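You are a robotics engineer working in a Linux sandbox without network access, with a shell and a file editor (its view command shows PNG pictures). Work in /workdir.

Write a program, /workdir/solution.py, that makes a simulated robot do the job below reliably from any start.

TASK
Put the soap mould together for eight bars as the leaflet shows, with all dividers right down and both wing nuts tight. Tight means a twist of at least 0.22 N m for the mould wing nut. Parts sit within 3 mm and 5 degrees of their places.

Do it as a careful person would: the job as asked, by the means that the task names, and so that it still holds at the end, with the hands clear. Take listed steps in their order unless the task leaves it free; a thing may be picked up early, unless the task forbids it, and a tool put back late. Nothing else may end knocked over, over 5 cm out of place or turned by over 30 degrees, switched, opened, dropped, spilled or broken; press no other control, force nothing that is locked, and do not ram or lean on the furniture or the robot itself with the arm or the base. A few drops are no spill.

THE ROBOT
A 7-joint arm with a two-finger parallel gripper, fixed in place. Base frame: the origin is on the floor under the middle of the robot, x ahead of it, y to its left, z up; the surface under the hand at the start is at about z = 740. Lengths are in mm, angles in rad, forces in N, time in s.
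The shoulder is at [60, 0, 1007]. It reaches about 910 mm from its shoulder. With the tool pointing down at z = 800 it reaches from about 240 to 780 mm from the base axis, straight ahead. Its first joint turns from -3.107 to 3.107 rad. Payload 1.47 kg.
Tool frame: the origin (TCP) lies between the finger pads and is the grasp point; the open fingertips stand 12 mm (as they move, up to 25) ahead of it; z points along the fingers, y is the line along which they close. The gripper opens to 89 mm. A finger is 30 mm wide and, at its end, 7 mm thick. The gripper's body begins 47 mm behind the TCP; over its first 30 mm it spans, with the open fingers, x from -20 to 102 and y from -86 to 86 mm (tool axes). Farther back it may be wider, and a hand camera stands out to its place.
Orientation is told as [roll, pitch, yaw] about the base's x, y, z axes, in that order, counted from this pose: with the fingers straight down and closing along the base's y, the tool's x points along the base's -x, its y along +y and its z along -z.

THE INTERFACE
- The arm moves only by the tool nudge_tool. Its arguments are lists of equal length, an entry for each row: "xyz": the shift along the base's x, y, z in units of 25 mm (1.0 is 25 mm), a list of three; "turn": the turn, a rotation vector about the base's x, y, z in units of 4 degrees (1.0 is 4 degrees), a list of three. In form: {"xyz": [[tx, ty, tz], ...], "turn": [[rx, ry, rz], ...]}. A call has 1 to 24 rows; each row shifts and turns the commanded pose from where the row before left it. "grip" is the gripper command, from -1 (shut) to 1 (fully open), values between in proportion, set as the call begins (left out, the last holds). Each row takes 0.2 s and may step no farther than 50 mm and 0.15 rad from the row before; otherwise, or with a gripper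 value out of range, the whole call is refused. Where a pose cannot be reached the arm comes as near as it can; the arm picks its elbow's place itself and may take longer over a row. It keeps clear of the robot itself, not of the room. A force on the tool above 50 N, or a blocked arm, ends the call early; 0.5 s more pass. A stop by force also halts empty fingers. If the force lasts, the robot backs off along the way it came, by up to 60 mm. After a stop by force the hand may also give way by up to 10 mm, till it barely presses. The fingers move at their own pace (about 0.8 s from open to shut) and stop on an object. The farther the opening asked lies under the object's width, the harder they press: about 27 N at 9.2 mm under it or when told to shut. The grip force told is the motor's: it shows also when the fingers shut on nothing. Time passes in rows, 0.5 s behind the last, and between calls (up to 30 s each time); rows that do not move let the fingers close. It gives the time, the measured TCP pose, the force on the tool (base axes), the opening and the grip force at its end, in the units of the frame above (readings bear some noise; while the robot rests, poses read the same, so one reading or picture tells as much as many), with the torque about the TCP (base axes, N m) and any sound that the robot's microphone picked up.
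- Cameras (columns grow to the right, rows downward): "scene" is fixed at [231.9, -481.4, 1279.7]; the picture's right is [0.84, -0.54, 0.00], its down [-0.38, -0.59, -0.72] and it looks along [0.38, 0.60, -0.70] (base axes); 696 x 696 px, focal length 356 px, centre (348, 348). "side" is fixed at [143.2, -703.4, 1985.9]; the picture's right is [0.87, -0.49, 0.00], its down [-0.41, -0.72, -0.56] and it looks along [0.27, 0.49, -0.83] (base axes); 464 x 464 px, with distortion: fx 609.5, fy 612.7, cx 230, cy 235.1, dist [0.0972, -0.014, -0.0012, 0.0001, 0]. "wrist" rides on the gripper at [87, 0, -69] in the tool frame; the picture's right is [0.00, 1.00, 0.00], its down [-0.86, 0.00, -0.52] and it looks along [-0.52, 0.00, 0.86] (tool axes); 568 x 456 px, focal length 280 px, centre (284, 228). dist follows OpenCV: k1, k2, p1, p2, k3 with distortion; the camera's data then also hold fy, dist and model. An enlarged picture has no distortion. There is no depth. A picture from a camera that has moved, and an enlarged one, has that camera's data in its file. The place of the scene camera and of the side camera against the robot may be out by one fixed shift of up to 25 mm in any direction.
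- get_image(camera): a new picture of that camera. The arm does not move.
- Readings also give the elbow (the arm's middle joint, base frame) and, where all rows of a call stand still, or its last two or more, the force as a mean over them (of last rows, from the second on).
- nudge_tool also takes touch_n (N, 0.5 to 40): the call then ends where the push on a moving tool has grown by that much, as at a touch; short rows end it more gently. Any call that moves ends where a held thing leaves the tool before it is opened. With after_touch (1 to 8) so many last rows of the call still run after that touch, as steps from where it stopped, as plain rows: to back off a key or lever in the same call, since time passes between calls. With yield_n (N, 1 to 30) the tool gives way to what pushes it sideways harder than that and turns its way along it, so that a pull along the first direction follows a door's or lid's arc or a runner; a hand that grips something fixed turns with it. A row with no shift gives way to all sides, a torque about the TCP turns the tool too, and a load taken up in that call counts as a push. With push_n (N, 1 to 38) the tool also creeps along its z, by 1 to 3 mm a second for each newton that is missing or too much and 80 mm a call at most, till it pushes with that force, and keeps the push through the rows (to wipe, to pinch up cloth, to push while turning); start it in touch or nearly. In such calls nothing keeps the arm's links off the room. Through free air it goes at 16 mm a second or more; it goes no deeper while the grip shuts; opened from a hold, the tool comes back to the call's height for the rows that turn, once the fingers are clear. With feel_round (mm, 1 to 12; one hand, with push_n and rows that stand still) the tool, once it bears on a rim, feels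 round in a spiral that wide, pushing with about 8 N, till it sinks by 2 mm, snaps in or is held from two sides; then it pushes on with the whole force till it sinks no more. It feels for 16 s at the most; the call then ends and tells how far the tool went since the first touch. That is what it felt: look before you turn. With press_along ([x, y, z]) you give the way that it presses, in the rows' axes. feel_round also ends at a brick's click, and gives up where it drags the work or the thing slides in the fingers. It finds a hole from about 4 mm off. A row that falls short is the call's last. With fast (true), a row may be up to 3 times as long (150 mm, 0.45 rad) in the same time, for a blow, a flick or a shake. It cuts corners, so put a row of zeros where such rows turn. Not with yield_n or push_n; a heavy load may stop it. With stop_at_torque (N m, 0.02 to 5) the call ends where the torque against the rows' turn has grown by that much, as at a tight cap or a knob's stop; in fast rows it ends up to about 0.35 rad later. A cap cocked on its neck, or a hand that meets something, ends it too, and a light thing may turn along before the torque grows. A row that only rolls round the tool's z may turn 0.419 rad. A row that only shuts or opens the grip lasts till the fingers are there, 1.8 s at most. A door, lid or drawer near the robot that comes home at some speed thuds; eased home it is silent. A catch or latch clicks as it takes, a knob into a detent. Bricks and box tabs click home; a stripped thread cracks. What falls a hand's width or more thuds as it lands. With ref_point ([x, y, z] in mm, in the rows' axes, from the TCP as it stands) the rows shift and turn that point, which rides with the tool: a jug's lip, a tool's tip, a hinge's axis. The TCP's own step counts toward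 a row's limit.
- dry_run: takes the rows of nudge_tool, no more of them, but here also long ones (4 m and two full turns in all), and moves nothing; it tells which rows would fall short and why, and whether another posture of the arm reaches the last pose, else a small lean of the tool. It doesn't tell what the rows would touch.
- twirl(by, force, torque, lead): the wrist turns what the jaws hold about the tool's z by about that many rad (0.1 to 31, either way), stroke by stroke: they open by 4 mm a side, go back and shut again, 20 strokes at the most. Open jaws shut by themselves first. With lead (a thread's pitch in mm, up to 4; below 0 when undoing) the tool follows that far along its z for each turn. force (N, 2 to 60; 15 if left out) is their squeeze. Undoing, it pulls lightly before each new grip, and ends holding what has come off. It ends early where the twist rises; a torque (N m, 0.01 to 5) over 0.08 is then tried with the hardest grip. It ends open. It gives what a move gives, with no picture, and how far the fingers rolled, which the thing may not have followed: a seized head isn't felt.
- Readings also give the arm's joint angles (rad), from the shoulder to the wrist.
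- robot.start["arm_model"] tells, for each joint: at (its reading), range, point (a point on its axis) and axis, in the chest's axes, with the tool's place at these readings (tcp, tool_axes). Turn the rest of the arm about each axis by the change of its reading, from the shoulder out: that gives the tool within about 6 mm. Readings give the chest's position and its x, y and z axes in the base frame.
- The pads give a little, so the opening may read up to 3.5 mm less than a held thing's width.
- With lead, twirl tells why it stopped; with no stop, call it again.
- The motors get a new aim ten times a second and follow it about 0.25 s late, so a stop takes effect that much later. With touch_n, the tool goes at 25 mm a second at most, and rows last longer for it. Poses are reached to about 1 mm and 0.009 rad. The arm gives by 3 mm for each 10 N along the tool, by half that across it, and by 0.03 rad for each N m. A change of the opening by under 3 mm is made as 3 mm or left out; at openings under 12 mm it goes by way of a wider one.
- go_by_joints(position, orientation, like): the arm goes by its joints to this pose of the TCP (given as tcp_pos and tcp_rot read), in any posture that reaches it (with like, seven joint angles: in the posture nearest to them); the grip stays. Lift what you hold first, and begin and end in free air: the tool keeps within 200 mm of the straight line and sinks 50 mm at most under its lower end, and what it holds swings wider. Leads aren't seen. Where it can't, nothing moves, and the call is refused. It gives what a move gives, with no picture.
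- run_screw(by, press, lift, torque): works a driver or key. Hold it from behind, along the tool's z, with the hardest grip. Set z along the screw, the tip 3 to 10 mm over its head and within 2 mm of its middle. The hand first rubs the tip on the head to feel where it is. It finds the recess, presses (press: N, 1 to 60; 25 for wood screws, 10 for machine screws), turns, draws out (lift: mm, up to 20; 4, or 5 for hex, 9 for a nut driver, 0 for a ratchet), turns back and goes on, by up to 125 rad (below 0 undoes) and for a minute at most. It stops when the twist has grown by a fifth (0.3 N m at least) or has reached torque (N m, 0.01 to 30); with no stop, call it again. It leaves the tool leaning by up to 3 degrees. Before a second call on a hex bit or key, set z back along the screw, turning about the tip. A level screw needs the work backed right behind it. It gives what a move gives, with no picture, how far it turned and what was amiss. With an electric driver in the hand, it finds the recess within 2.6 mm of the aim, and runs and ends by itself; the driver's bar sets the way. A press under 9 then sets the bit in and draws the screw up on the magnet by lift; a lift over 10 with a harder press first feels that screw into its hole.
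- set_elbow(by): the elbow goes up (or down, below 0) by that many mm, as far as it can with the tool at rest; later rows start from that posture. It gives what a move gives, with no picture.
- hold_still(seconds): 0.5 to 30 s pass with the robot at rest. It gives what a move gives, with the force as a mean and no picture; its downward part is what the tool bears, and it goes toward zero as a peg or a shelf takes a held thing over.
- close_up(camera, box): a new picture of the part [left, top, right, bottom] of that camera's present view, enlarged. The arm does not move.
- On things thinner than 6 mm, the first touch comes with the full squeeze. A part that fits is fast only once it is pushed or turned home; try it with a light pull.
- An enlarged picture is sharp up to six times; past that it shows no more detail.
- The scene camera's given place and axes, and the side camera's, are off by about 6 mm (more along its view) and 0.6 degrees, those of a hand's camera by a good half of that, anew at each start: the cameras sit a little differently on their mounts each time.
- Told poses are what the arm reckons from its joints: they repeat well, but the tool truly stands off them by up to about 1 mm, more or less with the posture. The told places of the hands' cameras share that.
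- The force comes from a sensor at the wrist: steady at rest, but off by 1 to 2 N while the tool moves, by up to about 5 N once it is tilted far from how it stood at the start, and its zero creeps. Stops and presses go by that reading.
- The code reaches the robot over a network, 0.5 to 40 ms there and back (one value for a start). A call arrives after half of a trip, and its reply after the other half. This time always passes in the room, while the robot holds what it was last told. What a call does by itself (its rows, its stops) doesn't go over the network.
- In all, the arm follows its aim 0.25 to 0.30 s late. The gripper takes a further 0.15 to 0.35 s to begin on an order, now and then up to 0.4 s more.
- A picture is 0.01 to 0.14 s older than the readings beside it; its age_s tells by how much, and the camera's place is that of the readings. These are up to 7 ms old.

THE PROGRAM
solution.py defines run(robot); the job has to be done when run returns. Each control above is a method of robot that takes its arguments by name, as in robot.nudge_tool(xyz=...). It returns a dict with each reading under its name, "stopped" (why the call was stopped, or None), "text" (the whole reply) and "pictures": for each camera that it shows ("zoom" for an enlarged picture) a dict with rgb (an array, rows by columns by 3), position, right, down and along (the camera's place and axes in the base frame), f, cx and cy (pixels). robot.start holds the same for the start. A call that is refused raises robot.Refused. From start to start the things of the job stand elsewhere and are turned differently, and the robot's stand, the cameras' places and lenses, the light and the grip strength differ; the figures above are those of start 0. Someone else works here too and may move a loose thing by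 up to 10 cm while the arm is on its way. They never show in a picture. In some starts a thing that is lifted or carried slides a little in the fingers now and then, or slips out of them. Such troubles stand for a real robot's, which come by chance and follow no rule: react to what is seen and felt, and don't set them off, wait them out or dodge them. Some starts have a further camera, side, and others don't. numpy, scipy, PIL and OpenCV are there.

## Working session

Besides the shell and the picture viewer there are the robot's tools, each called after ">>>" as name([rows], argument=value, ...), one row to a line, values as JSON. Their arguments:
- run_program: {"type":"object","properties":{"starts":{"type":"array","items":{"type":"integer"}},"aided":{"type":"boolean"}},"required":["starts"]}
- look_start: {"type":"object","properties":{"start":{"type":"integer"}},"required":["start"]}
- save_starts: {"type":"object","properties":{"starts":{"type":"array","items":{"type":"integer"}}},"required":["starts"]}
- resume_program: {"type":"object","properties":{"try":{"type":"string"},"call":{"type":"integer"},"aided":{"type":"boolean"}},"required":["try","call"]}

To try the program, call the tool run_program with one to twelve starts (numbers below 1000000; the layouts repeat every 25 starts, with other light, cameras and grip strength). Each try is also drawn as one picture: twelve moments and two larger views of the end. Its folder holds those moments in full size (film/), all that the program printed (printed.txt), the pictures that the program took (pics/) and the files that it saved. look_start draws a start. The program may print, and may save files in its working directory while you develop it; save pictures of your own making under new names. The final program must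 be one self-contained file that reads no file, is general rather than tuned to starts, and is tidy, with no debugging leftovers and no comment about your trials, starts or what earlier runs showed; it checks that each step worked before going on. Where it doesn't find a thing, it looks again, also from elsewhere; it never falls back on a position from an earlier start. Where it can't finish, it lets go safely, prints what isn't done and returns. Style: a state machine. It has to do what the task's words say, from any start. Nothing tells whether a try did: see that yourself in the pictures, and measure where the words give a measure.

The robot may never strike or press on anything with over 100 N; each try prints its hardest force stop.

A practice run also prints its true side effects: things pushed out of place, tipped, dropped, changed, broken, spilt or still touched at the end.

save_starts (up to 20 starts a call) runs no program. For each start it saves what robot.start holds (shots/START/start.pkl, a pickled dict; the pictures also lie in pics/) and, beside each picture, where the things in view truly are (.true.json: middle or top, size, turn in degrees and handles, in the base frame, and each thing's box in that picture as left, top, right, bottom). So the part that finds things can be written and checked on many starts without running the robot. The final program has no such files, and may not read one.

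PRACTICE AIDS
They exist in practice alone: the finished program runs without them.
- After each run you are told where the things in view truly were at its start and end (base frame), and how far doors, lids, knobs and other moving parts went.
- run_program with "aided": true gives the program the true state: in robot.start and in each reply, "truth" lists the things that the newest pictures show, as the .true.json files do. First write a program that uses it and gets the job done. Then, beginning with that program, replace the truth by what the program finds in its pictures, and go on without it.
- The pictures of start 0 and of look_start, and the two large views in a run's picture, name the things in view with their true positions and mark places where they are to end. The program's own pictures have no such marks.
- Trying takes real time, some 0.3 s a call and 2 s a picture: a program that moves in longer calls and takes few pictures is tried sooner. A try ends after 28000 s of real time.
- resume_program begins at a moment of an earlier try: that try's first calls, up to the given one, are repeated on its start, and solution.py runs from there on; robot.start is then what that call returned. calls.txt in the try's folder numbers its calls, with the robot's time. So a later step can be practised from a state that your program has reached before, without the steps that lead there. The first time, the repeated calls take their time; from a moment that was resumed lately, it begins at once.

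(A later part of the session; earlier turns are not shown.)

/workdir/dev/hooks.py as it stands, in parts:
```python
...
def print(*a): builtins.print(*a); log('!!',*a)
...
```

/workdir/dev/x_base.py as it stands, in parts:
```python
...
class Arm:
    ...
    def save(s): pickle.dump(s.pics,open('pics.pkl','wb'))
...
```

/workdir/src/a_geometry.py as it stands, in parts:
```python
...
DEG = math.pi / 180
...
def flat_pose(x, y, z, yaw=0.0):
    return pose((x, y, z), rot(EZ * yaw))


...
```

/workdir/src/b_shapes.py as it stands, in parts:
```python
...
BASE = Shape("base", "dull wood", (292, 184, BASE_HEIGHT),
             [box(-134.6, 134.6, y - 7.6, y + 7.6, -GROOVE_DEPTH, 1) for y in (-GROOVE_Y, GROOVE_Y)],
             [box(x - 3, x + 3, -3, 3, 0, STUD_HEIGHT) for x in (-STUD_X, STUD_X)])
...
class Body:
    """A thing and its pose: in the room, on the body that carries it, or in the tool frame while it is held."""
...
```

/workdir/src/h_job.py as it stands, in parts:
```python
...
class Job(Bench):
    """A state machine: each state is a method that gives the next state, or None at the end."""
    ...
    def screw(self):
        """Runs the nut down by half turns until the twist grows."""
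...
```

>>> run_program(starts=[300,302,304,306,308,310,320,322])

```text
start 300: the program ran to its end; ended at 1169 s after 728 calls; force stops 0; side effects: none; picture: runs/062_start300/film.png
truly, at the start (base frame, mm): soap mould base middle [529.0, 79.0, 786.0], turned -11.0 degrees; long mould side middle [409.0, 455.0, 772.0], turned -46.0 degrees; long mould side middle [627.0, 248.0, 768.0], turned 178.0 degrees; short mould end middle [535.0, -137.0, 771.0], turned -180.0 degrees; short mould end middle [535.0, -313.0, 771.0], turned 0.0 degrees; long divider middle [535.0, 382.0, 771.0], turned -90.0 degrees; cross divider middle [535.0, -181.0, 771.0], turned 0.0 degrees; cross divider middle [535.0, -225.0, 771.0], turned 0.0 degrees; cross divider middle [535.0, -269.0, 771.0], turned 0.0 degrees; teal clamp bar middle [742.0, 292.0, 750.0], turned -3.0 degrees; teal clamp bar middle [740.0, -289.0, 750.0], turned 76.0 degrees; mould wing nut middle [533.0, -462.0, 748.0], turned 54.0 degrees; mould wing nut middle [550.0, -377.0, 748.0], turned -15.0 degrees
truly, at the end (base frame, mm): soap mould base middle [529.0, 79.0, 786.0], turned -11.0 degrees; long mould side middle [517.0, 13.0, 783.0], turned -11.0 degrees; long mould side middle [542.0, 145.0, 783.0], turned 169.0 degrees; short mould end middle [423.0, 99.0, 786.0], turned -101.0 degrees; short mould end middle [636.0, 60.0, 786.0], turned 79.0 degrees; long divider middle [530.0, 79.0, 786.0], turned 169.0 degrees; cross divider middle [580.0, 70.0, 786.0], turned 79.0 degrees; cross divider middle [478.0, 89.0, 786.0], turned 79.0 degrees; cross divider middle [529.0, 79.0, 786.0], turned 79.0 degrees; teal clamp bar middle [409.0, 101.0, 813.0], turned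 -100.0 degrees; teal clamp bar middle [649.0, 56.0, 813.0], turned -100.0 degrees; mould wing nut middle [409.0, 101.0, 832.0], turned -113.0 degrees; mould wing nut middle [649.0, 56.0, 832.0], turned -115.0 degrees
The mould is together.

start 302: the program ran to its end; ended at 1250 s after 788 calls; force stops 0; side effects: none; picture: runs/062_start302/film.png
truly, at the start (base frame, mm): soap mould base middle [586.0, 31.0, 786.0], turned -87.0 degrees; long mould side middle [485.0, 332.0, 774.0], turned -90.0 degrees; long mould side middle [354.0, 214.0, 768.0], turned -118.0 degrees; short mould end middle [535.0, -187.0, 771.0], turned -180.0 degrees; short mould end middle [535.0, -363.0, 771.0], turned 0.0 degrees; long divider middle [535.0, 332.0, 771.0], turned -90.0 degrees; cross divider middle [535.0, -231.0, 771.0], turned 0.0 degrees; cross divider middle [535.0, -275.0, 771.0], turned 0.0 degrees; cross divider middle [535.0, -319.0, 771.0], turned 0.0 degrees; teal clamp bar middle [780.0, 247.0, 750.0], turned 19.0 degrees; teal clamp bar middle [672.0, -227.0, 750.0], turned -84.0 degrees; mould wing nut middle [395.0, -509.0, 748.0], turned -56.0 degrees; mould wing nut middle [600.0, -423.0, 748.0], turned -49.0 degrees
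truly, at the end (base frame, mm): soap mould base middle [585.0, 30.0, 786.0], turned -87.0 degrees; long mould side middle [653.0, 34.0, 783.0], turned 93.0 degrees; long mould side middle [519.0, 27.0, 783.0], turned -87.0 degrees; short mould end middle [581.0, 138.0, 786.0], turned -177.0 degrees; short mould end middle [592.0, -78.0, 786.0], turned 3.0 degrees; long divider middle [586.0, 30.0, 786.0], turned -87.0 degrees; cross divider middle [589.0, -21.0, 786.0], turned 3.0 degrees; cross divider middle [586.0, 31.0, 786.0], turned 3.0 degrees; cross divider middle [584.0, 82.0, 786.0], turned 3.0 degrees; teal clamp bar middle [580.0, 152.0, 813.0], turned 3.0 degrees; teal clamp bar middle [592.0, -91.0, 813.0], turned 3.0 degrees; mould wing nut middle [591.0, -92.0, 832.0], turned -135.0 degrees; mould wing nut middle [580.0, 152.0, 832.0], turned -115.0 degrees; soap mould leaflet middle [848.0, -90.0, 873.0], turned -78.0 degrees
Setback: the long divider has to be gripped anew
The mould is together.

start 304: the program ran to its end; ended at 1202 s after 763 calls; force stops 0; side effects: none; picture: runs/062_start304/film.png
truly, at the start (base frame, mm): soap mould base middle [566.0, 24.0, 786.0], turned -175.0 degrees; long mould side middle [298.0, 240.0, 768.0], turned 73.0 degrees; long mould side middle [585.0, 282.0, 774.0], turned 90.0 degrees; short mould end middle [535.0, -237.0, 771.0], turned -180.0 degrees; short mould end middle [535.0, -413.0, 771.0], turned 0.0 degrees; long divider middle [535.0, 282.0, 771.0], turned -90.0 degrees; cross divider middle [535.0, -281.0, 771.0], turned 0.0 degrees; cross divider middle [535.0, -325.0, 771.0], turned 0.0 degrees; cross divider middle [535.0, -369.0, 771.0], turned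 0.0 degrees; teal clamp bar middle [723.0, 340.0, 750.0], turned -34.0 degrees; teal clamp bar middle [735.0, -334.0, 750.0], turned 106.0 degrees; mould wing nut middle [439.0, -454.0, 748.0], turned -69.0 degrees; mould wing nut middle [514.0, -486.0, 748.0], turned -3.0 degrees
truly, at the end (base frame, mm): soap mould base middle [565.0, 24.0, 786.0], turned -175.0 degrees; long mould side middle [571.0, -42.0, 783.0], turned 5.0 degrees; long mould side middle [560.0, 91.0, 783.0], turned -175.0 degrees; short mould end middle [673.0, 34.0, 786.0], turned 95.0 degrees; short mould end middle [458.0, 15.0, 786.0], turned -85.0 degrees; long divider middle [566.0, 25.0, 786.0], turned -175.0 degrees; cross divider middle [617.0, 29.0, 786.0], turned -85.0 degrees; cross divider middle [566.0, 24.0, 786.0], turned 95.0 degrees; cross divider middle [514.0, 20.0, 786.0], turned -85.0 degrees; teal clamp bar middle [444.0, 14.0, 813.0], turned -86.0 degrees; teal clamp bar middle [687.0, 34.0, 813.0], turned -85.0 degrees; mould wing nut middle [687.0, 35.0, 832.0], turned -113.0 degrees; mould wing nut middle [444.0, 14.0, 832.0], turned -115.0 degrees; soap mould leaflet middle [882.0, -14.0, 873.0], turned -91.0 degrees
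The mould is together.

start 306: the program ran to its end; ended at 1129 s after 716 calls; force stops 0; side effects: none; picture: runs/062_start306/film.png
truly, at the start (base frame, mm): soap mould base middle [546.0, 3.0, 786.0], turned 89.0 degrees; long mould side middle [286.0, 143.0, 768.0], turned -67.0 degrees; long mould side middle [585.0, 332.0, 774.0], turned 90.0 degrees; short mould end middle [535.0, -187.0, 771.0], turned -180.0 degrees; short mould end middle [535.0, -363.0, 771.0], turned 0.0 degrees; long divider middle [535.0, 332.0, 771.0], turned -90.0 degrees; cross divider middle [535.0, -231.0, 771.0], turned 0.0 degrees; cross divider middle [535.0, -275.0, 771.0], turned 0.0 degrees; cross divider middle [535.0, -319.0, 771.0], turned 0.0 degrees; teal clamp bar middle [671.0, 317.0, 750.0], turned -74.0 degrees; teal clamp bar middle [695.0, -182.0, 750.0], turned 103.0 degrees; mould wing nut middle [441.0, -416.0, 748.0], turned 148.0 degrees; mould wing nut middle [583.0, -479.0, 748.0], turned -19.0 degrees
truly, at the end (base frame, mm): soap mould base middle [544.0, 3.0, 786.0], turned 89.0 degrees; long mould side middle [478.0, 4.0, 783.0], turned -91.0 degrees; long mould side middle [612.0, 1.0, 783.0], turned 89.0 degrees; short mould end middle [548.0, 111.0, 786.0], turned 179.0 degrees; short mould end middle [542.0, -105.0, 786.0], turned -1.0 degrees; long divider middle [545.0, 3.0, 786.0], turned -91.0 degrees; cross divider middle [547.0, 55.0, 786.0], turned -1.0 degrees; cross divider middle [545.0, 3.0, 786.0], turned -1.0 degrees; cross divider middle [544.0, -49.0, 786.0], turned -1.0 degrees; teal clamp bar middle [547.0, 125.0, 813.0], turned 178.0 degrees; teal clamp bar middle [542.0, -119.0, 813.0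], turned 179.0 degrees; mould wing nut middle [542.0, -119.0, 832.0], turned -130.0 degrees; mould wing nut middle [547.0, 125.0, 832.0], turned -107.0 degrees; soap mould leaflet middle [890.0, 112.0, 873.0], turned -100.0 degrees
The mould is together.

start 308: the program ran to its end; ended at 1402 s after 891 calls; force stops 0; side effects: none; picture: runs/062_start308/film.png
truly, at the start (base frame, mm): soap mould base middle [484.0, 200.0, 786.0], turned -167.0 degrees; long mould side middle [402.0, 368.0, 768.0], turned -175.0 degrees; long mould side middle [585.0, 532.0, 774.0], turned 90.0 degrees; short mould end middle [535.0, 13.0, 771.0], turned -180.0 degrees; short mould end middle [535.0, -163.0, 771.0], turned 0.0 degrees; long divider middle [535.0, 532.0, 771.0], turned -90.0 degrees; cross divider middle [535.0, -31.0, 771.0], turned 0.0 degrees; cross divider middle [535.0, -75.0, 771.0], turned 0.0 degrees; cross divider middle [535.0, -119.0, 771.0], turned 0.0 degrees; teal clamp bar middle [740.0, 408.0, 750.0], turned 56.0 degrees; teal clamp bar middle [664.0, -96.0, 750.0], turned 73.0 degrees; mould wing nut middle [319.0, -240.0, 748.0], turned -46.0 degrees; mould wing nut middle [731.0, -261.0, 748.0], turned -88.0 degrees
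truly, at the end (base frame, mm): soap mould base middle [484.0, 201.0, 786.0], turned -167.0 degrees; long mould side middle [469.0, 266.0, 783.0], turned -167.0 degrees; long mould side middle [500.0, 136.0, 783.0], turned 13.0 degrees; short mould end middle [379.0, 177.0, 786.0], turned -77.0 degrees; short mould end middle [589.0, 225.0, 786.0], turned 103.0 degrees; long divider middle [485.0, 200.0, 786.0], turned 13.0 degrees; cross divider middle [433.0, 189.0, 786.0], turned 103.0 degrees; cross divider middle [535.0, 212.0, 786.0], turned -77.0 degrees; cross divider middle [485.0, 200.0, 786.0], turned 103.0 degrees; teal clamp bar middle [603.0, 228.0, 813.0], turned 104.0 degrees; teal clamp bar middle [366.0, 173.0, 813.0], turned 103.0 degrees; mould wing nut middle [365.0, 173.0, 832.0], turned 87.0 degrees; mould wing nut middle [603.0, 229.0, 832.0], turned -91.0 degrees
Setback: the part has left the fingers
Setback: the clamp bar has slid in the fingers
Setback: the clamp bar has to be gripped anew
Setback: a clamp bar is not where it was
Setback: the part has left the fingers
Setback: the part has left the fingers
The mould is together.

start 310: the program ran to its end; ended at 1216 s after 758 calls; force stops 0; side effects: none; picture: runs/062_start310/film.png
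truly, at the start (base frame, mm): soap mould base middle [457.0, 117.0, 786.0], turned -168.0 degrees; long mould side middle [392.0, 412.0, 768.0], turned -55.0 degrees; long mould side middle [585.0, 432.0, 774.0], turned 90.0 degrees; short mould end middle [535.0, -87.0, 771.0], turned -180.0 degrees; short mould end middle [535.0, -263.0, 771.0], turned 0.0 degrees; long divider middle [535.0, 432.0, 771.0], turned -90.0 degrees; cross divider middle [535.0, -131.0, 771.0], turned 0.0 degrees; cross divider middle [535.0, -175.0, 771.0], turned 0.0 degrees; cross divider middle [535.0, -219.0, 771.0], turned 0.0 degrees; teal clamp bar middle [756.0, 399.0, 750.0], turned -139.0 degrees; teal clamp bar middle [711.0, -161.0, 750.0], turned 2.0 degrees; mould wing nut middle [503.0, -363.0, 748.0], turned 96.0 degrees; mould wing nut middle [684.0, -255.0, 748.0], turned 130.0 degrees
truly, at the end (base frame, mm): soap mould base middle [456.0, 117.0, 786.0], turned -169.0 degrees; long mould side middle [443.0, 183.0, 783.0], turned -169.0 degrees; long mould side middle [470.0, 52.0, 783.0], turned 11.0 degrees; short mould end middle [350.0, 96.0, 786.0], turned -78.0 degrees; short mould end middle [563.0, 140.0, 786.0], turned 102.0 degrees; long divider middle [456.0, 118.0, 786.0], turned -169.0 degrees; cross divider middle [405.0, 107.0, 786.0], turned 102.0 degrees; cross divider middle [456.0, 118.0, 786.0], turned 101.0 degrees; cross divider middle [508.0, 128.0, 786.0], turned 101.0 degrees; teal clamp bar middle [576.0, 141.0, 813.0], turned -84.0 degrees; teal clamp bar middle [337.0, 94.0, 813.0], turned 102.0 degrees; mould wing nut middle [576.0, 141.0, 832.0], turned -83.0 degrees; mould wing nut middle [337.0, 93.0, 832.0], turned -96.0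 degrees
Setback: the part has left the fingers
The mould is together.

start 320: the program ran to its end; ended at 1632 s after 1054 calls; force stops 0; side effects: none; picture: runs/062_start320/film.png
truly, at the start (base frame, mm): soap mould base middle [406.0, 105.0, 786.0], turned -23.0 degrees; long mould side middle [485.0, 432.0, 774.0], turned -90.0 degrees; long mould side middle [684.0, 115.0, 768.0], turned 56.0 degrees; short mould end middle [535.0, -87.0, 771.0], turned -180.0 degrees; short mould end middle [535.0, -263.0, 771.0], turned 0.0 degrees; long divider middle [535.0, 432.0, 771.0], turned -90.0 degrees; cross divider middle [535.0, -131.0, 771.0], turned 0.0 degrees; cross divider middle [535.0, -175.0, 771.0], turned 0.0 degrees; cross divider middle [535.0, -219.0, 771.0], turned 0.0 degrees; teal clamp bar middle [759.0, 443.0, 750.0], turned 23.0 degrees; teal clamp bar middle [697.0, -191.0, 750.0], turned -129.0 degrees; mould wing nut middle [381.0, -184.0, 748.0], turned 143.0 degrees; mould wing nut middle [633.0, -344.0, 748.0], turned -6.0 degrees
truly, at the end (base frame, mm): soap mould base middle [404.0, 103.0, 786.0], turned -22.0 degrees; long mould side middle [430.0, 165.0, 783.0], turned 158.0 degrees; long mould side middle [380.0, 40.0, 783.0], turned -22.0 degrees; short mould end middle [304.0, 143.0, 786.0], turned -112.0 degrees; short mould end middle [505.0, 62.0, 786.0], turned 68.0 degrees; long divider middle [405.0, 102.0, 786.0], turned 158.0 degrees; cross divider middle [453.0, 84.0, 786.0], turned 68.0 degrees; cross divider middle [404.0, 102.0, 786.0], turned -112.0 degrees; cross divider middle [356.0, 122.0, 786.0], turned -112.0 degrees; teal clamp bar middle [517.0, 57.0, 813.0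], turned 68.0 degrees; teal clamp bar middle [292.0, 148.0, 813.0], turned -112.0 degrees; mould wing nut middle [291.0, 148.0, 832.0], turned -60.0 degrees; mould wing nut middle [518.0, 57.0, 832.0], turned -111.0 degrees
Setback: the part has left the fingers
Setback: the part has left the fingers
Setback: the part has left the fingers
Setback: the fingers have not closed on the wing nut
Setback: a wing nut is not where it was
Setback: the part has left the fingers
Setback: the part has left the fingers
The mould is together.

start 322: the program ran to its end; ended at 1391 s after 843 calls; force stops 0; side effects: none; picture: runs/062_start322/film.png
truly, at the start (base frame, mm): soap mould base middle [608.0, 39.0, 786.0], turned -20.0 degrees; long mould side middle [485.0, 332.0, 774.0], turned -90.0 degrees; long mould side middle [585.0, 332.0, 774.0], turned 90.0 degrees; short mould end middle [535.0, -187.0, 771.0], turned -180.0 degrees; short mould end middle [535.0, -363.0, 771.0], turned 0.0 degrees; long divider middle [535.0, 332.0, 771.0], turned -90.0 degrees; cross divider middle [535.0, -231.0, 771.0], turned 0.0 degrees; cross divider middle [535.0, -275.0, 771.0], turned 0.0 degrees; cross divider middle [535.0, -319.0, 771.0], turned 0.0 degrees; teal clamp bar middle [732.0, 357.0, 750.0], turned 66.0 degrees; teal clamp bar middle [732.0, -208.0, 750.0], turned -14.0 degrees; mould wing nut middle [557.0, -517.0, 748.0], turned 36.0 degrees; mould wing nut middle [696.0, -338.0, 749.0], turned 23.0 degrees
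truly, at the end (base frame, mm): soap mould base middle [608.0, 39.0, 786.0], turned -20.0 degrees; long mould side middle [631.0, 102.0, 783.0], turned 160.0 degrees; long mould side middle [585.0, -24.0, 783.0], turned -20.0 degrees; short mould end middle [506.0, 77.0, 786.0], turned -110.0 degrees; short mould end middle [709.0, 2.0, 786.0], turned 70.0 degrees; long divider middle [608.0, 39.0, 786.0], turned 160.0 degrees; cross divider middle [657.0, 22.0, 786.0], turned 70.0 degrees; cross divider middle [609.0, 39.0, 786.0], turned 70.0 degrees; cross divider middle [560.0, 56.0, 786.0], turned 70.0 degrees; teal clamp bar middle [722.0, -4.0, 813.0], turned 70.0 degrees; teal clamp bar middle [494.0, 80.0, 813.0], turned 70.0 degrees; mould wing nut middle [493.0, 81.0, 832.0], turned -117.0 degrees; mould wing nut middle [722.0, -3.0, 832.0], turned 58.0 degrees; soap mould leaflet middle [905.0, 79.0, 873.0], turned -87.0 degrees
Setback: not to be found: clamp bar
The mould is together.
```

```bash
cd /workdir; R=runs/062_start310; ls $R/pics/*.png | sed 's/.*\///' | sort -n | tr '\n' ' ' | sed 's/_wrist.png/w/g; s/_zoom.png/z/g' | fold -w 200 | tail -2; echo; python3 - <<'E'
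from PIL import Image, ImageDraw
import glob
fs=sorted(glob.glob('/workdir/runs/062_start310/pics/*_wrist.png'))[-15:]
W=400;H=322
c=Image.new('RGB',(W*5,H*3))
for k,f in enumerate(fs):
    a=Image.open(f).convert('RGB'); a.thumbnail((W,H)); ImageDraw.Draw(a).text((3,3),f[-13:-10],fill='yellow'); c.paste(a,(W*(k%5),H*(k//5)))
c.save('/tmp/v.png')
E
```

```text
w 218w 226w 244w 249w 256w 258w 260w 261w 274w 307w 312w 318w 320w 322w 323w 330w 335w 342w 359w 365w 371w 373w 375w 376w 383w 388w 392w 409w 414w 420w 422w 424w 425w 433w 437w 441w 458w 463w 477w 480
w 483w 486w 491w 497w 499w 501w 502w 504w 517w 523w 525w 527w 529w 530w 532w 548z 552z 562z 565z 573z 577z 591w 592z 685z 688z 701z 705z 713z 716z 733w 734z 817w 
```

View /tmp/v.png

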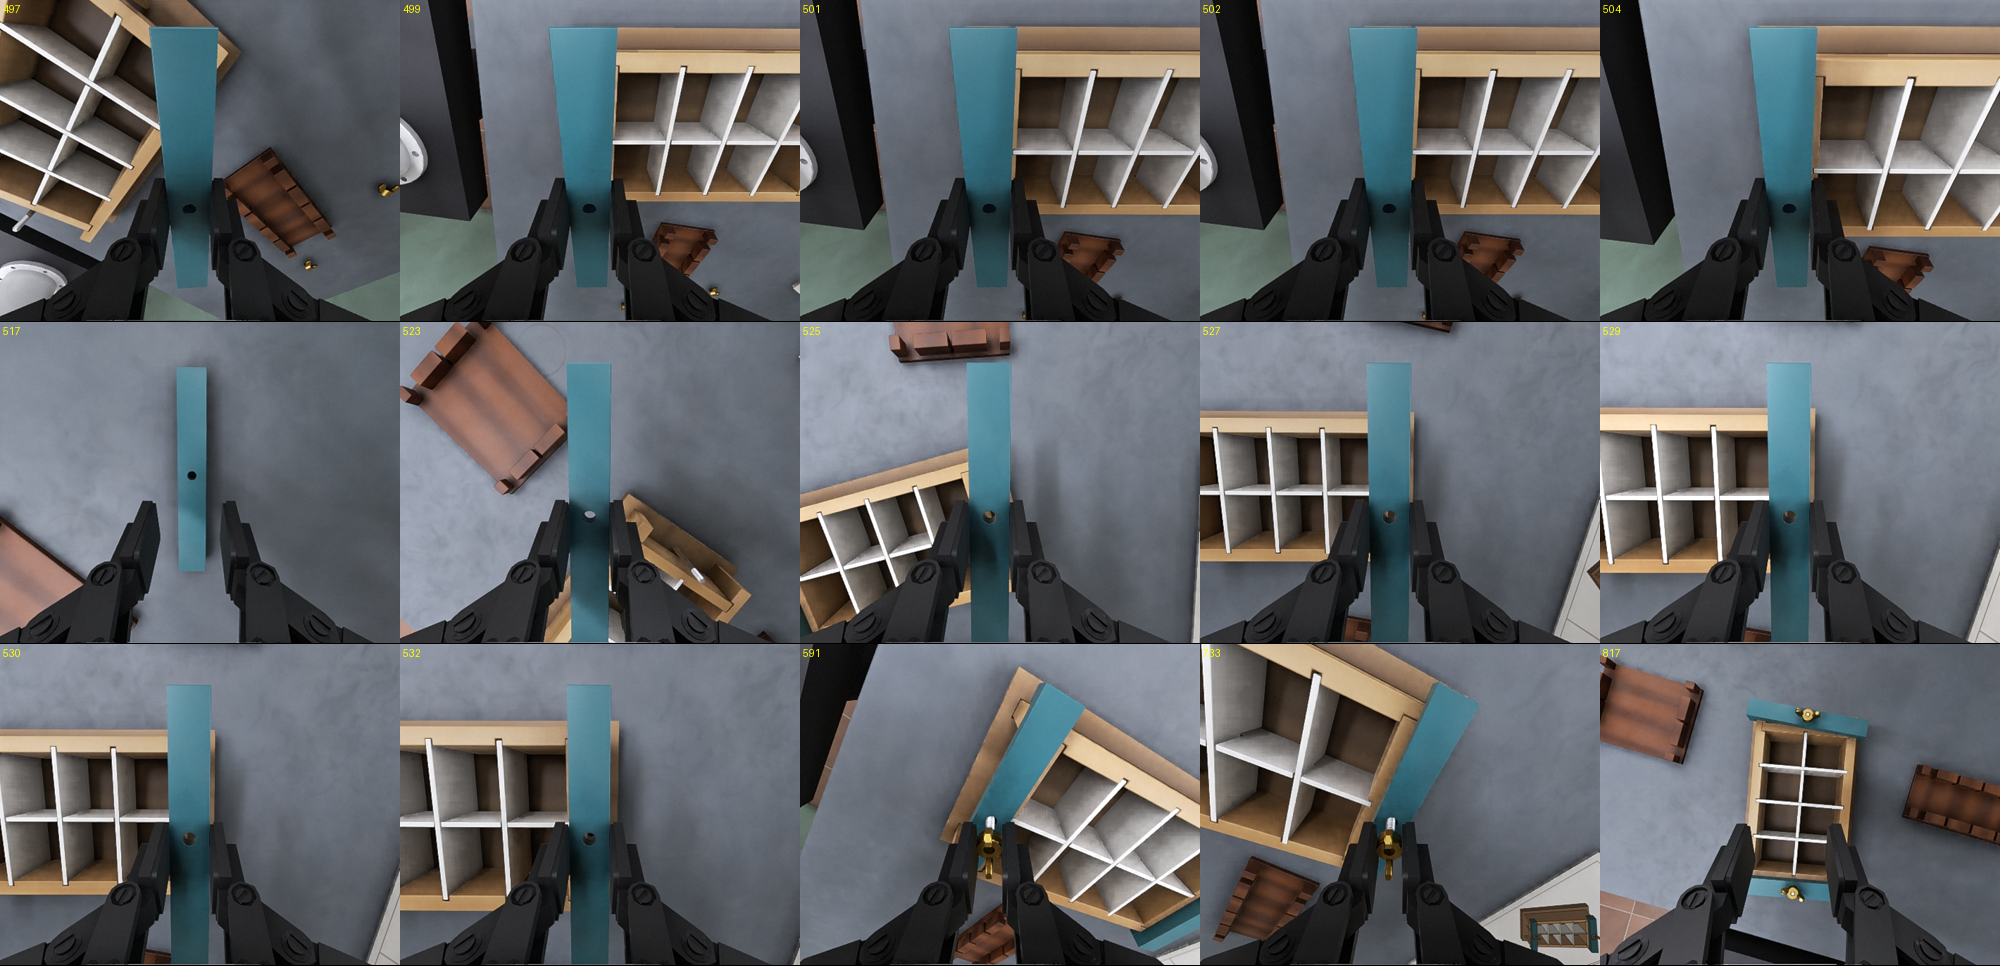

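```bash
cd /workdir; sed -n '668,760p' runs/062_start310/calls.txt | awk '{printf "%s:%.1f%s ", $1, $2-p, ($4=="nudge_tool"?"":"("$4")"); p=$2}' | fold -w 200; echo; ls dev; cat dev/x0.py; cat mk; sed -n 1,140p dev/hooks.py
```

```text
668:1053.5 669:0.7 670:1.3 671:1.8 672:5.4 673:2.1 674:0.9(set_elbow) 675:0.7 676:0.0(get_image) 677:0.3(close_up) 678:0.8 679:3.9 680:4.6 681:1.0(hold_still) 682:2.3 683:1.1 684:0.8 685:2.3 686:1.3 6
87:5.0 688:2.1 689:0.7 690:2.3 691:1.4 692:4.1 693:1.4 694:0.7 695:2.3 696:1.4 697:3.7 698:1.3 699:0.8 700:2.3 701:1.5 702:4.6 703:1.1 704:0.7 705:2.4 706:1.3 707:4.2 708:1.3 709:0.7 710:2.5 711:1.8 7
12:4.9 713:2.2 714:0.7 715:2.5 716:1.4 717:4.5 718:2.1 719:0.8 720:2.3 721:1.3 722:4.6 723:1.3 724:0.7 725:2.4 726:1.3 727:4.5 728:2.1 729:0.8 730:2.3 731:1.9 732:3.7 733:1.3 734:0.8 735:2.3 736:1.9 7
37:4.1 738:0.7 739:0.8 740:0.7 741:0.7 742:0.8 743:0.7 744:0.7 745:0.8 746:1.3 747:0.7 748:2.4 749:1.3 750:0.8 751:0.7 752:1.3 753:1.8 754:2.6 755:0.9(set_elbow) 756:0.8 757:0.7 758:0.0(get_image) 
ckload.py
hooks.py
nut324.py
sim.py
sub.py
t1.py
t10.py
t11.py
t12.py
t13.py
t14.py
t15.py
t16.py
t17.py
t18.py
t19.py
t2.py
t20.py
t21.py
t22.py
t23.py
t24.py
t25.py
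t26.py
t3.py
t4.py
t5.py
t6.py
t7.py
t8.py
t9.py
util.py
x0.py
x1.py
x10.py
x11.py
x12.py
x13.py
x14.py
x15.py
x16.py
x17.py
x18.py
x19.py
x2.py
x20.py
x21.py
x22.py
x23.py
x3.py
x4.py
x5.py
x6.py
x7.py
x8.py
x9.py
x_base.py

#!/bin/sh
cd /workdir; cat src/[a-y]_*.py dev/hooks.py "$@" > solution.py; python3 -m py_compile solution.py

# ======== dev hooks
import pickle, traceback, time
np.set_printoptions(precision=2, suppress=True, linewidth=200)
LOG=open('log.txt','w'); VIEWS=[]; CALLS=[0]
def log(*a): LOG.write("\n"+" ".join(map(str,a))); LOG.flush()
G0=0
def desc(T):
    r=Rotation.from_matrix(T[:3,:3]).as_euler('xyz')/DEG
    return '[%.2f %.2f %.2f | %.2f %.2f %.2f]'%(*T[:3,3],*r)
class Spy:
    def __init__(s,robot): s.r=robot; s.start=robot.start; s.Refused=robot.Refused; s.truth=robot.start.get('truth'); s.all={}; s.note(robot.start)
    def note(s,r):
        if r.get('truth'):
            s.truth=r['truth']
            for t in r['truth']: s.all[(t['name'],tuple(t['centre']))]=t
    def __getattr__(s,n):
        if n.startswith('__'): raise AttributeError(n)
        f=getattr(s.r,n)
        def g(**k):
            CALLS[0]+=1; r=f(**k); s.note(r)
            if 'tcp_pos' in r:
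                o=' '.join('%s=%s'%(a[:5],round(b,2) if isinstance(b,float) else b) for a,b in k.items() if a not in('xyz','turn','like','position','orientation'))
                st=r['stopped'] or ''; st='TOUCH'+st.split()[3] if 'force on the tool changed' in st else 'TORQ'+st.split()[3] if 'torque grew' in st else st
                LOG.write('\n #%d %s%s %s p %.1f %.1f %.1f F %.1f %.1f %.1f M %.2f %.2f %.2f o%.1f %s'%(CALLS[0],n[0],len(k.get('xyz',[])) or '',o,*r['tcp_pos'],*r['force'],*r['wrist_torque'],r['opening'],st)+' '.join(l for l in r['text'].split('\n') if 'ound' in l or 'short' in l))
            return r
        return g
_follow=Arm.follow
def follow(self,*a,**k):
    r=_follow(self,*a,**k); LOG.write(' e %.1f %.1f %.1f'%tuple((self.tool-self.aim)[:3,3])); return r
Arm.follow=follow
_look=Arm.look
def look(self,window=None):
    v=_look(self,window); v.n=len(VIEWS); v.call=CALLS[0]
    d={k:x for k,x in vars(v).items() if k not in('_keys','rgb')}; d['png']=cv2.imencode('.png',np.clip(v.rgb,0,255).astype(np.uint8))[1]
    VIEWS.append(d); return v
def mark(v,bodies,mount):
    if getattr(v,'n',1e9)<len(VIEWS): VIEWS[v.n].update(bodies=bodies,mount=mount.copy())
Arm.look=look
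_fit=Eye.fit
def fit(self,views,free,others=(),*a,**k):
    before={b:b.pose.copy() for b in free}
    m=_fit(self,views,free,others,*a,**k)
    if not getattr(self,'quiet',0):
        log('  fit v%s'%[v.n for v in views],'; '.join('%s%s %d/%d e%d d%s'%(ab(b.shape),'*' if b.held else '',m[b].found,m[b].seen,m[b].ends,change_between(before[b],b.pose)*[1,1,1,57.3,57.3,57.3]) for b in free if free[b].max()>1e-5))
        for v in views: mark(v,[(b.shape.name,v.frame_of(b).copy()) for b in list(free)],self.mount)
    return m
Eye.fit=fit
def ab(sh): return ''.join(w[0] for w in sh.name.split()).upper()
_best=Eye.best_fit
def best_fit(self,views,body,*a):
    self.quiet=1; b=body.pose.copy(); m=_best(self,views,body,*a); self.quiet=0
    log('  best v%s'%[v.n for v in views],ab(body.shape),'%d/%d e%d'%(m.found,m.seen,m.ends),desc(body.pose),'d%s'%(change_between(b,body.pose)*[1,1,1,57.3,57.3,57.3]))
    for v in views: mark(v,[(body.shape.name,v.frame_of(body).copy())],self.mount)
    return m
Eye.best_fit=best_fit
_rect=Search.rectangles
def rect(self,shape,att,area):
    r=_rect(self,shape,att,area); log('  rect',ab(shape),'%.2f'%r[0][0],desc(r[0][1])); return r
Search.rectangles=rect
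import builtins,warnings; warnings.simplefilter('ignore')
def print(*a): builtins.print(*a); log('!!',*a)
SH={'long mould side':SIDE,'short mould end':END,'long divider':LONG_DIVIDER,'cross divider':CROSS_DIVIDER,'teal clamp bar':BAR}
for _n in ('fit','search',):
    def _mk(f,n):
        def g(self,nut,*a):
            self.depth=getattr(self,'depth',0)+1; r=f(self,nut,*a); self.depth-=1
            if not self.depth:
                log('  nut',n,[v.n for v in self.views],'%.2f'%r,desc(nut.pose),'held' if nut.held else '')
                for v in self.views: mark(v,[('wing nut',v.frame_of(nut).copy())],self.eye.mount)
            return r
        return g
    setattr(NutOutline,_n,_mk(getattr(NutOutline,_n),_n))
G=globals()
class Pk(pickle.Pickler):
    def persistent_id(s,o):
        if isinstance(o,Spy): return 'ROBOT'
        if isinstance(o,(Shape,Body,type)):
            for k,v in G.items():
                if v is o and (not isinstance(o,type) or o.__module__==Spy.__module__): return k
class Un(pickle.Unpickler):
    def persistent_load(s,k): return s.robot if k=='ROBOT' else G[k]
STATES=[]
def wrap_states():
    import inspect,re
    src=open(__file__).read() if '__file__' in G else open('solution.py').read()
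    names=set(re.findall(r'(?:return|else|state =|state,) self\.(\w+)(?![\w(.\[])',src))
    for name,f in list(vars(Job).items()):
        if callable(f) and name in names:
            def mk(f,name):
                def g(self):
                    log('==',name,'#%d'%CALLS[0],*([ab(self.plan.part.shape),'c%.1f'%self.plan.grasp.cost,'seat' if self.plan.seat else desc(self.plan.rest[-1])] if name=='approach' else []))
                    if name in CK: Pk(open('ck_%d_%s.pkl'%(CALLS[0],name),'wb')).dump(self)
                    return f(self)
                g.__name__=name
                return g
            setattr(Job,name,mk(f,name))
CK=('choose','study_nut','screw','carry_nut','search','recover','carry'); RESUME=None
_cs=Job.count_setback
def count_setback(self,reason):
    if isinstance(reason,Exception) and not isinstance(reason,Trouble): log(''.join(traceback.format_exception(reason)))
    _cs(self,reason)
Job.count_setback=count_setback
def dump(): pickle.dump(VIEWS,open('views.pkl','wb'))
def run(robot):
    wrap_states(); t0=time.process_time()
    if RESUME:
        u=Un(open(RESUME,'rb')); u.robot=Spy(robot); job=u.load(); job.arm.__dict__.setdefault('out_of_reach',[]); job.__dict__.setdefault('rests_used',[]); n,st=RESUME.split('ck_')[-1][:-4].split('_',1); CALLS[0]=int(n); job.survey=getattr(job,st)
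    else: job=Job(Spy(robot))
    try: job.run()
    except Exception: log(traceback.format_exc()); print(traceback.format_exc()[-400:])
    for s in job.seats:
        if s.part: log(s.name,desc(inv(s.pose)@s.part.pose))
    import resource; log('cpu',time.process_time()-t0,'MB',resource.getrusage(0).ru_maxrss//1024); dump()
```

```bash
cd /workdir; cat > dev/x24.py <<'E'
def tr(robot,tag=''):
    r=robot.get_image(camera='wrist')
    print(tag,r['tcp_pos'] if 'tcp_pos' in r else '',[(t['name'][:9],t['centre'],t.get('turn',t.get('yaw'))) for t in r['truth'] if t['name'].split()[-1] in('bar','nut','base')])
def run(robot):
    s=robot.start; print({k:s.get(k) for k in('tcp_pos','tcp_rot','force','wrist_torque','opening','stopped')})
    r=robot.get_image(camera='wrist'); print(r['truth'][0])
    tr(robot)
E
./mk dev/x24.py
```

```text
(no output)
```

>>> resume_program(try="062_start310", call=737, aided=true)

```text
start 310: the program ran to its end; ended at 1195 s after 2 calls; force stops 0; side effects: mould nut0 is still touched; picture: runs/063_start310/film.png
truly, at the start (base frame, mm): soap mould base middle [457.0, 117.0, 786.0], turned -168.0 degrees; long mould side middle [392.0, 412.0, 768.0], turned -55.0 degrees; long mould side middle [585.0, 432.0, 774.0], turned 90.0 degrees; short mould end middle [535.0, -87.0, 771.0], turned -180.0 degrees; short mould end middle [535.0, -263.0, 771.0], turned 0.0 degrees; long divider middle [535.0, 432.0, 771.0], turned -90.0 degrees; cross divider middle [535.0, -131.0, 771.0], turned 0.0 degrees; cross divider middle [535.0, -175.0, 771.0], turned 0.0 degrees; cross divider middle [535.0, -219.0, 771.0], turned 0.0 degrees; teal clamp bar middle [756.0, 399.0, 750.0], turned -139.0 degrees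; teal clamp bar middle [711.0, -161.0, 750.0], turned 2.0 degrees; mould wing nut middle [503.0, -363.0, 748.0], turned 96.0 degrees; mould wing nut middle [684.0, -255.0, 748.0], turned 130.0 degrees
truly, at the end (base frame, mm): soap mould base middle [456.0, 117.0, 786.0], turned -168.0 degrees; long mould side middle [443.0, 183.0, 783.0], turned -169.0 degrees; long mould side middle [470.0, 52.0, 783.0], turned 11.0 degrees; short mould end middle [350.0, 96.0, 786.0], turned -78.0 degrees; short mould end middle [563.0, 140.0, 786.0], turned 102.0 degrees; long divider middle [456.0, 118.0, 786.0], turned -169.0 degrees; cross divider middle [405.0, 107.0, 786.0], turned 102.0 degrees; cross divider middle [456.0, 118.0, 786.0], turned 101.0 degrees; cross divider middle [508.0, 128.0, 786.0], turned 101.0 degrees; teal clamp bar middle [576.0, 141.0, 813.0], turned -84.0 degrees; teal clamp bar middle [337.0, 94.0, 813.0], turned 102.0 degrees; mould wing nut middle [576.0, 141.0, 832.0], turned -59.0 degrees; mould wing nut middle [337.0, 93.0, 832.0], turned -96.0 degrees; soap mould leaflet middle [951.0, 2.0, 873.0], turned -90.0 degrees
{'tcp_pos': [575.7, 141.3, 850.5], 'tcp_rot': [0.004, 0.004, 1.78], 'force': [0.3, -0.3, 0.3], 'wrist_torque': [-0.09, 0.09, -0.09], 'opening': 14.8, 'stopped': 'stopped in row 16: the torque grew by the amount asked; the commanded pose is now the measured one'}
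{'name': 'soap mould base', 'centre': [456.0, 117.0, 786.0], 'size': [292.0, 184.0, 93.0], 'yaw': -168.0, 'tilt': 0, 'foot_top_z': [740.0, 833.0]}
  [('soap moul', [456.0, 117.0, 786.0], -168.0), ('teal clam', [576.0, 141.0, 813.0], -84.0), ('teal clam', [337.0, 94.0, 813.0], 102.0), ('mould win', [576.0, 141.0, 832.0], -59.0), ('mould win', [337.0, 93.0, 832.0], -96.0)]
```

```bash
cd /workdir; sed -n 1,135p src/g_bench.py; sed -n 262,344p src/g_bench.py; grep -n "class Seat" -A32 src/f_plan.py
```

```text
# ---------------------------------------------------------------- what is known of the table

WORK_AREA = ((190, -690), (900, 700))
SURVEY_SPOTS = ((-52, 480), (-34, 630), (-17, 400), (0, 630), (17, 400), (34, 630), (52, 480))
TALLEST_PART = TABLE_Z + RACK_FLOOR + SIDE.size[2]
PARTS = ((BAR, 2), (SIDE, 2), (END, 2), (LONG_DIVIDER, 1), (CROSS_DIVIDER, 3))

FIXED = np.full(6, 1e-6)
ON_TABLE = slack(3, 3, 0.4, 0.08, 0.08, 1)
IN_SEAT = slack(0.6, 0.6, 0.2, 0.3, 0.05, 0.3)
AT_REST = slack(4, 3, 3, 2, 1.5, 1.5)
LEVEL_IN_FINGERS = slack(0.5, 0.1, 0.001, 0.1, 0.001, 0.1)


def in_fingers(part):
    """How a held part can shift: in the plane of the pads, not across it."""
    across = np.abs(part.pose[1, :3])
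    return np.r_[0.1 + 2 * (1 - across), (0.1 + 1.5 * across) * DEG]


def where_seen(part):
    """The freedom of a part seen before: one that stands or lies level keeps its height."""
    up = np.abs(part.pose[2, :3])
    if up.max() < math.cos(1.2 * DEG):
        return AT_REST
    return np.r_[0.3 + 4 * (1 - up), (0.4 + 1.5 * up) * DEG]


class Bench:
    """The things on the table as far as they are known, and the ways to look at them and to move among them."""

    def __init__(self, robot):
        self.arm = Arm(robot)
        self.eye = Eye(robot.start["pictures"]["wrist"], self.arm.tool)
        self.lens = View(robot.start["pictures"]["wrist"], self.arm.tool, self.arm.opening)
        self.grey = self.lens.grey()
        self.base, self.fixtures, self.loose, self.seats = None, [TABLE], [], mould_seats()
        self.droop, self.slides = 0.0, 0

    @property
    def placed(self):
        return [seat.part for seat in self.seats if seat.part]

    @property
    def boards(self):
        return [part for part in self.placed if part.shape is not NUT]

    @property
    def unsecured(self):
        """The boards that could come out of the mould: a clamp bar keeps in all that is under it, and a nut its bar."""
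        clamps = [(bar.part, nut.part) for bar, nut in zip(self.seats[-4:-2], self.seats[-2:]) if bar.part]
        return [bar for bar, nut in clamps if not nut] if clamps else self.boards

    @property
    def things(self):
        return [thing for thing in self.fixtures + [self.base] + self.placed + self.loose if thing and not thing.held]

    @property
    def load(self):
        return next((part for part in self.loose if part.held), None)

    def others(self, *bodies):
        return [thing for thing in self.things if thing is not TABLE and thing not in bodies]

    # -- moving

    def lifted_clear(self, tool, openings, margin):
        """The tool's pose, raised as far as the hand needs to be clear of all things at each of these openings."""
        points = apply(tool, np.concatenate([hand_skin(opening) for opening in openings]))
        return shift(z=max(0.0, np.max(Relief(self.others(), margin).under(points) - points[:, 2]))) @ tool

    def set_fingers(self, opening):
        """Opens or shuts the empty hand, after rising as far as the fingers need for that."""
        arm = self.arm
        raised = self.lifted_clear(arm.aim, np.linspace(arm.opening, opening, 4), 6)
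        if gap(raised, arm.aim)[0] > 1:
            arm.line(arm.eased(arm.polar(raised), 2), step=12)
        arm.grip(opening)

    def go(self, target, margin=10.0):
        """Takes the hand and its load to the pose, over everything on the way and where possible not over the mould."""
        arm, load = self.arm, self.load
        if gap(arm.aim, target)[0] > 100:
            arm.ease_joints()
        points = hand_skin(arm.opening)
        if load:
            points = np.r_[points, apply(load.pose, skin(load.shape.hull))]
        relief, options = Relief(self.others(), margin), []
        floor = TABLE_Z if gap(arm.aim, target)[0] < 40 else TALLEST_PART
        for detour, distances in enumerate(((340, 560), (300, 300), (400, 400), (500, 500), (600, 600))):
            way = arm.route(target, 0, distances)
            poses = [tool for start, stop in zip(way, way[1:] + [target])
                     for tool in arm.between(start, stop, 10, 0.06)]
            height = max(tool[2, 3] + np.max(np.maximum(relief.under(at), floor) + margin - at[:, 2])
                         for tool in poses for at in [apply(tool, points)])
            inside = np.abs(apply(inv(self.base.pose), [tool[:3, 3] for tool in poses])) if load else np.ones((1, 3))
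            exposure = np.sum(np.all(inside[:, :2] < (END_X + 10, GROOVE_Y + 20), axis=1)) if load else 0
            options.append((height + 4 * exposure + 0.3 * len(poses) + 5 * (detour > 0), height, distances))
        _, height, distances = min(options)
        watched = load and load.shape is not NUT and not self.droop and self.slides < 2
        arm.travel(arm.route(target, height + self.droop, distances), target, self.watch_load if watched else None)

    def watch_load(self):
        """Makes sure that the board in the hand has not swung down, where it would sweep over the table."""
        load = replace(self.load)
        if self.eye.fit([self.arm.look()], {load: in_fingers(load)}, self.things, (3, 1.5, 0.8))[load].belied:
            self.slides += 1
            self.mistrust_hold()
            raise Trouble("the %s has slid in the fingers" % load.shape.name)

    def mistrust_hold(self):
        """Reckons with a board that hangs down from the fingers by most of its length, until it is set down."""
        self.droop = 0.8 * self.load.shape.size[0]

    def go_to_take(self, target):
        """Takes the empty hand to the pose in an easy posture: with a load, the arm may find no way to unwind."""
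        self.go(target)
        if self.arm.ease_joints():
            self.go(target)

    def overhead(self, point, height):
        """The tool's pose at which the camera, at this height, looks down on the point as steeply as it can."""
        arm, mount = self.arm, self.eye.mount
        for pitch in np.linspace(CAMERA_TILT, 0, 8):
            axes = tool_axes(arm.bearing(point), pitch)
            sight = axes @ mount[:3, 2]
            camera = np.r_[point[:2], TABLE_Z] + sight * (height - TABLE_Z) / sight[2]
            values = arm.polar(pose(camera - axes @ mount[:3, 3], axes))
            values[1] = max(values[1], 290)
            if arm.wrist(arm.from_polar(values))[0] > 0.3 and arm.stretch(arm.from_polar(values)) > EASY_STRETCH:
                break
        return arm.eased(arm.polar(self.lifted_clear(arm.eased(values), [arm.opening], 12)))

    # -- looking

                self.refit(views, part, (3, 2, 1.5, 1))
        return part

    def refit(self, views, part, reaches):
        """Fits a loose board to the views and gives the match; one about flat on the table is taken to be so.

        The top edge of a standing board hardly tells how it leans, so where the views leave that open it is upright.
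        """
        shape, standing, trials = part.shape, round(0.6 * part.pose[2, 2]), []
        top, lean = shift(z=standing * shape.size[2] / 2), standing * math.asin(np.clip(part.pose[2, 1], -1, 1))
        starts = [part.pose @ top @ turned_over(shape, EX, roll) @ inv(top)
                  for roll in (-lean, 0, -10 * DEG, 10 * DEG, -20 * DEG, 20 * DEG)]
        if shape is BAR:
            starts.append(part.pose @ turned_over(shape, EX))
        for rank, start in enumerate(starts):
            match = self.eye.best_fit(views, part, [start], AT_REST, self.things, reaches)
            sunk = max(-clearance(part.pose, shape.solids, [TABLE]) - 2, 0)
            trials.append((match.merit - 15 * sunk - 20 * abs(standing * part.pose[2, 1]) - rank, match, part.pose))
        _, match, part.pose = max(trials, key=lambda trial: trial[0])
        normal = part.pose[:3, 1] * np.sign(part.pose[2, 1])
        levelled = shift(*part.middle) @ spin(np.cross(normal, EZ)) @ shift(*-part.middle) @ part.pose
        flat = resting(levelled, shape, TABLE_Z)
        if normal[2] > 0.99 and norm(apply(flat - part.pose, corners(shape.bounds))).max() < 2.5:
            part.pose = flat
        return match

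    def sight_loose(self, views, part, starts, reaches):
        """Fits a loose board where it was seen, or else farther along its length, and gives the match."""
        match = self.eye.best_fit(views, part, starts, where_seen(part), self.things, reaches)
        if 0.3 < match.share < 0.9:
            pushed = Body(part.shape, part.pose)
            starts = [part.pose @ shift(side * along) for along in range(6, 43, 6) for side in (-1, 1)]
            other = self.eye.best_fit(views, pushed, starts, where_seen(part), self.others(part), reaches)
            if other.share > match.share + 0.06 and other.ends > match.ends + 2:
                part.pose, match = pushed.pose, other
        return match

    def sight_mould(self, views=None):
        """Fits the mould and a held board to a new picture, or to these; gives the matches."""
        views, load = views or [self.arm.look()], self.load
        held = {load: FIXED} if load and load.shape is not NUT else {}
        clear = dict.fromkeys(held, LEVEL_IN_FINGERS) if load and load.shape.colour != "wood" else held
        before = {body: body.pose for body in [self.base, *self.boards, *held]}
        self.eye.fit(views, {self.base: ON_TABLE, **dict.fromkeys(self.boards, FIXED), **held},
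                     self.things, (4, 2.5, 1.5))
        matches = self.eye.fit(views, {self.base: ON_TABLE, **dict.fromkeys(self.boards, IN_SEAT), **clear},
                               self.things, (1.2, 0.8, 0.6))
        for body, match in matches.items():
            if match.belied:
                body.pose = before[body]
        return matches

    def mould_match(self, matches):
        """The match of the base and the boards in it, taken as one."""
        own = [matches[body] for body in [self.base] + self.boards]
        return Match(sum(match.seen for match in own), sum(match.found for match in own))

    def mould_stands(self):
        matches = self.sight_mould()
        return self.mould_match(matches).share > 0.6 and not any(
            matches[part].doubtful if part.shape is SIDE else matches[part].belied for part in self.unsecured)

    def sides_stand(self, lean):
        """Whether a picture shows that neither long side is pushed outwards by more than this at its top."""
        view = self.arm.look()
        for part in self.placed[:2]:
            side = Body(SIDE, part.frame)
            starts = [part.frame @ shift(y=-out) for out in (0, 3, 6)]
            match = self.eye.best_fit([view], side, starts, slack(1, 2, 0.3, 0.1, 0.05, 0.1),
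                                      self.others(part) + [self.load], (2.5, 1.5, 0.8))
            if match.convincing and change_between(part.frame, side.pose)[1] < -lean:
                return False
        return True

    def sight_load(self):
        """Fits the held board to a picture and gives the match; a poor fit leaves its pose as it was."""
        load, before = self.load, self.load.pose
        match = self.eye.fit([self.arm.look()], {load: in_fingers(load)}, self.things, (3, 1.5, 0.8))[load]
        if not match.convincing:
            load.pose = before
        return match


11:class Seat:
12-    """A place in the mould, in the frame of the base; a part meets it `entry` mm before it is home."""
13-    name: str
14-    shape: Shape
15-    pose: np.ndarray
16-    entry: float
17-    part: Body = None
18-
19-
20-def mould_seats():
21-    """The seats in the order of the leaflet."""
22-    quarter, bar_top = math.pi / 2, WALL_HEIGHT + BAR_THICKNESS
23-    return ([Seat("a long side", SIDE, flat_pose(0, y, WALL_HEIGHT, yaw), GROOVE_DEPTH)
24-             for y, yaw in ((-GROOVE_Y, 0), (GROOVE_Y, math.pi))]
25-            + [Seat("a short end", END, flat_pose(x, 0, WALL_HEIGHT, yaw), WALL_HEIGHT)
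26-               for x, yaw in ((-END_X, -quarter), (END_X, quarter))]
27-            + [Seat("the long divider", LONG_DIVIDER, flat_pose(0, 0, WALL_HEIGHT), WALL_HEIGHT)]
28-            + [Seat("a cross divider", CROSS_DIVIDER, flat_pose(x, 0, WALL_HEIGHT, quarter), WALL_HEIGHT)
29-               for x in CROSS_X]
30-            + [Seat("a clamp bar", BAR, flat_pose(x, 0, bar_top, quarter), STUD_HEIGHT - WALL_HEIGHT)
31-               for x in (-STUD_X, STUD_X)]
32-            + [Seat("a wing nut", NUT, flat_pose(x, 0, bar_top), STUD_HEIGHT - bar_top) for x in (-STUD_X, STUD_X)])
33-
34-
35-def separation(frame, solids, other_frame, other_solids):
36-    """A lower bound on the distance between two sets of boxes; below zero where they overlap."""
37-    own, other = frame[:3, :3].T, other_frame[:3, :3].T
38-    crossed = np.cross(own[:, None], other[None]).reshape(-1, 3)
39-    axes = np.r_[own, other, unit(crossed[norm(crossed) > 0.05])]
40-    (middle, half), (other_middle, other_half) = (
41-        (apply(f, boxes.mean(axis=1)) @ axes.T, (boxes[:, 1] - boxes[:, 0]) / 2 @ np.abs(axes @ f[:3, :3]).T)
42-        for f, boxes in ((frame, solids), (other_frame, other_solids)))
43-    return (np.abs(middle[:, None] - other_middle) - half[:, None] - other_half).max(axis=2).min()
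```

```bash
cd /workdir; cat > dev/x24.py <<'E'
def tr(robot,tag=''):
    r=robot.r.get_image(camera='wrist')
    log('   T',tag,[(t['name'][:4],t['centre'],t['yaw'],t['tilt']) for t in r['truth'] if t['name'].split()[-1] in('bar','nut') and t['centre'][0]>500])
def run(robot):
    s=robot.start; log({k:s.get(k) for k in('tcp_pos','tcp_rot','force','wrist_torque','opening','stopped')})
    robot=Spy(robot); tr(robot)
    if 'wrist' not in (s.get('pictures') or {}): s['pictures']=robot.r.get_image(camera='wrist')['pictures']
    j=Job(robot); j.base=Body(BASE,flat_pose(456.3,117.3,761,11.5*DEG)); j.seat=j.seats[-1]; arm=j.arm
    j.axis=np.array([575.7,141.3,829])
    tw=j.twist
    def twist(*a,**k):
        r=tw(*a,**k); tr(robot); return r
    j.twist=twist
    j.screw()
E
./mk dev/x24.py
```

```text
(no output)
```

>>> resume_program(try="062_start310", call=682, aided=true)

```text
start 310: the program ran to its end; ended at 1193 s after 79 calls; force stops 0; side effects: mould nut0 is still touched; picture: runs/064_start310/film.png
truly, at the start (base frame, mm): soap mould base middle [457.0, 117.0, 786.0], turned -168.0 degrees; long mould side middle [392.0, 412.0, 768.0], turned -55.0 degrees; long mould side middle [585.0, 432.0, 774.0], turned 90.0 degrees; short mould end middle [535.0, -87.0, 771.0], turned -180.0 degrees; short mould end middle [535.0, -263.0, 771.0], turned 0.0 degrees; long divider middle [535.0, 432.0, 771.0], turned -90.0 degrees; cross divider middle [535.0, -131.0, 771.0], turned 0.0 degrees; cross divider middle [535.0, -175.0, 771.0], turned 0.0 degrees; cross divider middle [535.0, -219.0, 771.0], turned 0.0 degrees; teal clamp bar middle [756.0, 399.0, 750.0], turned -139.0 degrees; teal clamp bar middle [711.0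, -161.0, 750.0], turned 2.0 degrees; mould wing nut middle [503.0, -363.0, 748.0], turned 96.0 degrees; mould wing nut middle [684.0, -255.0, 748.0], turned 130.0 degrees
truly, at the end (base frame, mm): soap mould base middle [456.0, 117.0, 786.0], turned -169.0 degrees; long mould side middle [443.0, 183.0, 783.0], turned -169.0 degrees; long mould side middle [470.0, 52.0, 783.0], turned 11.0 degrees; short mould end middle [350.0, 97.0, 786.0], turned -78.0 degrees; short mould end middle [562.0, 139.0, 786.0], turned 101.0 degrees; long divider middle [457.0, 118.0, 786.0], turned -169.0 degrees; cross divider middle [405.0, 107.0, 786.0], turned 101.0 degrees; cross divider middle [456.0, 118.0, 786.0], turned 101.0 degrees; cross divider middle [508.0, 127.0, 786.0], turned 101.0 degrees; teal clamp bar middle [576.0, 142.0, 813.0], turned -78.0 degrees; teal clamp bar middle [337.0, 94.0, 813.0], turned 102.0 degrees; mould wing nut middle [576.0, 141.0, 832.0], turned -49.0 degrees; mould wing nut middle [337.0, 93.0, 832.0], turned -97.0 degrees; soap mould leaflet middle [951.0, 2.0, 873.0], turned -90.0 degrees
```

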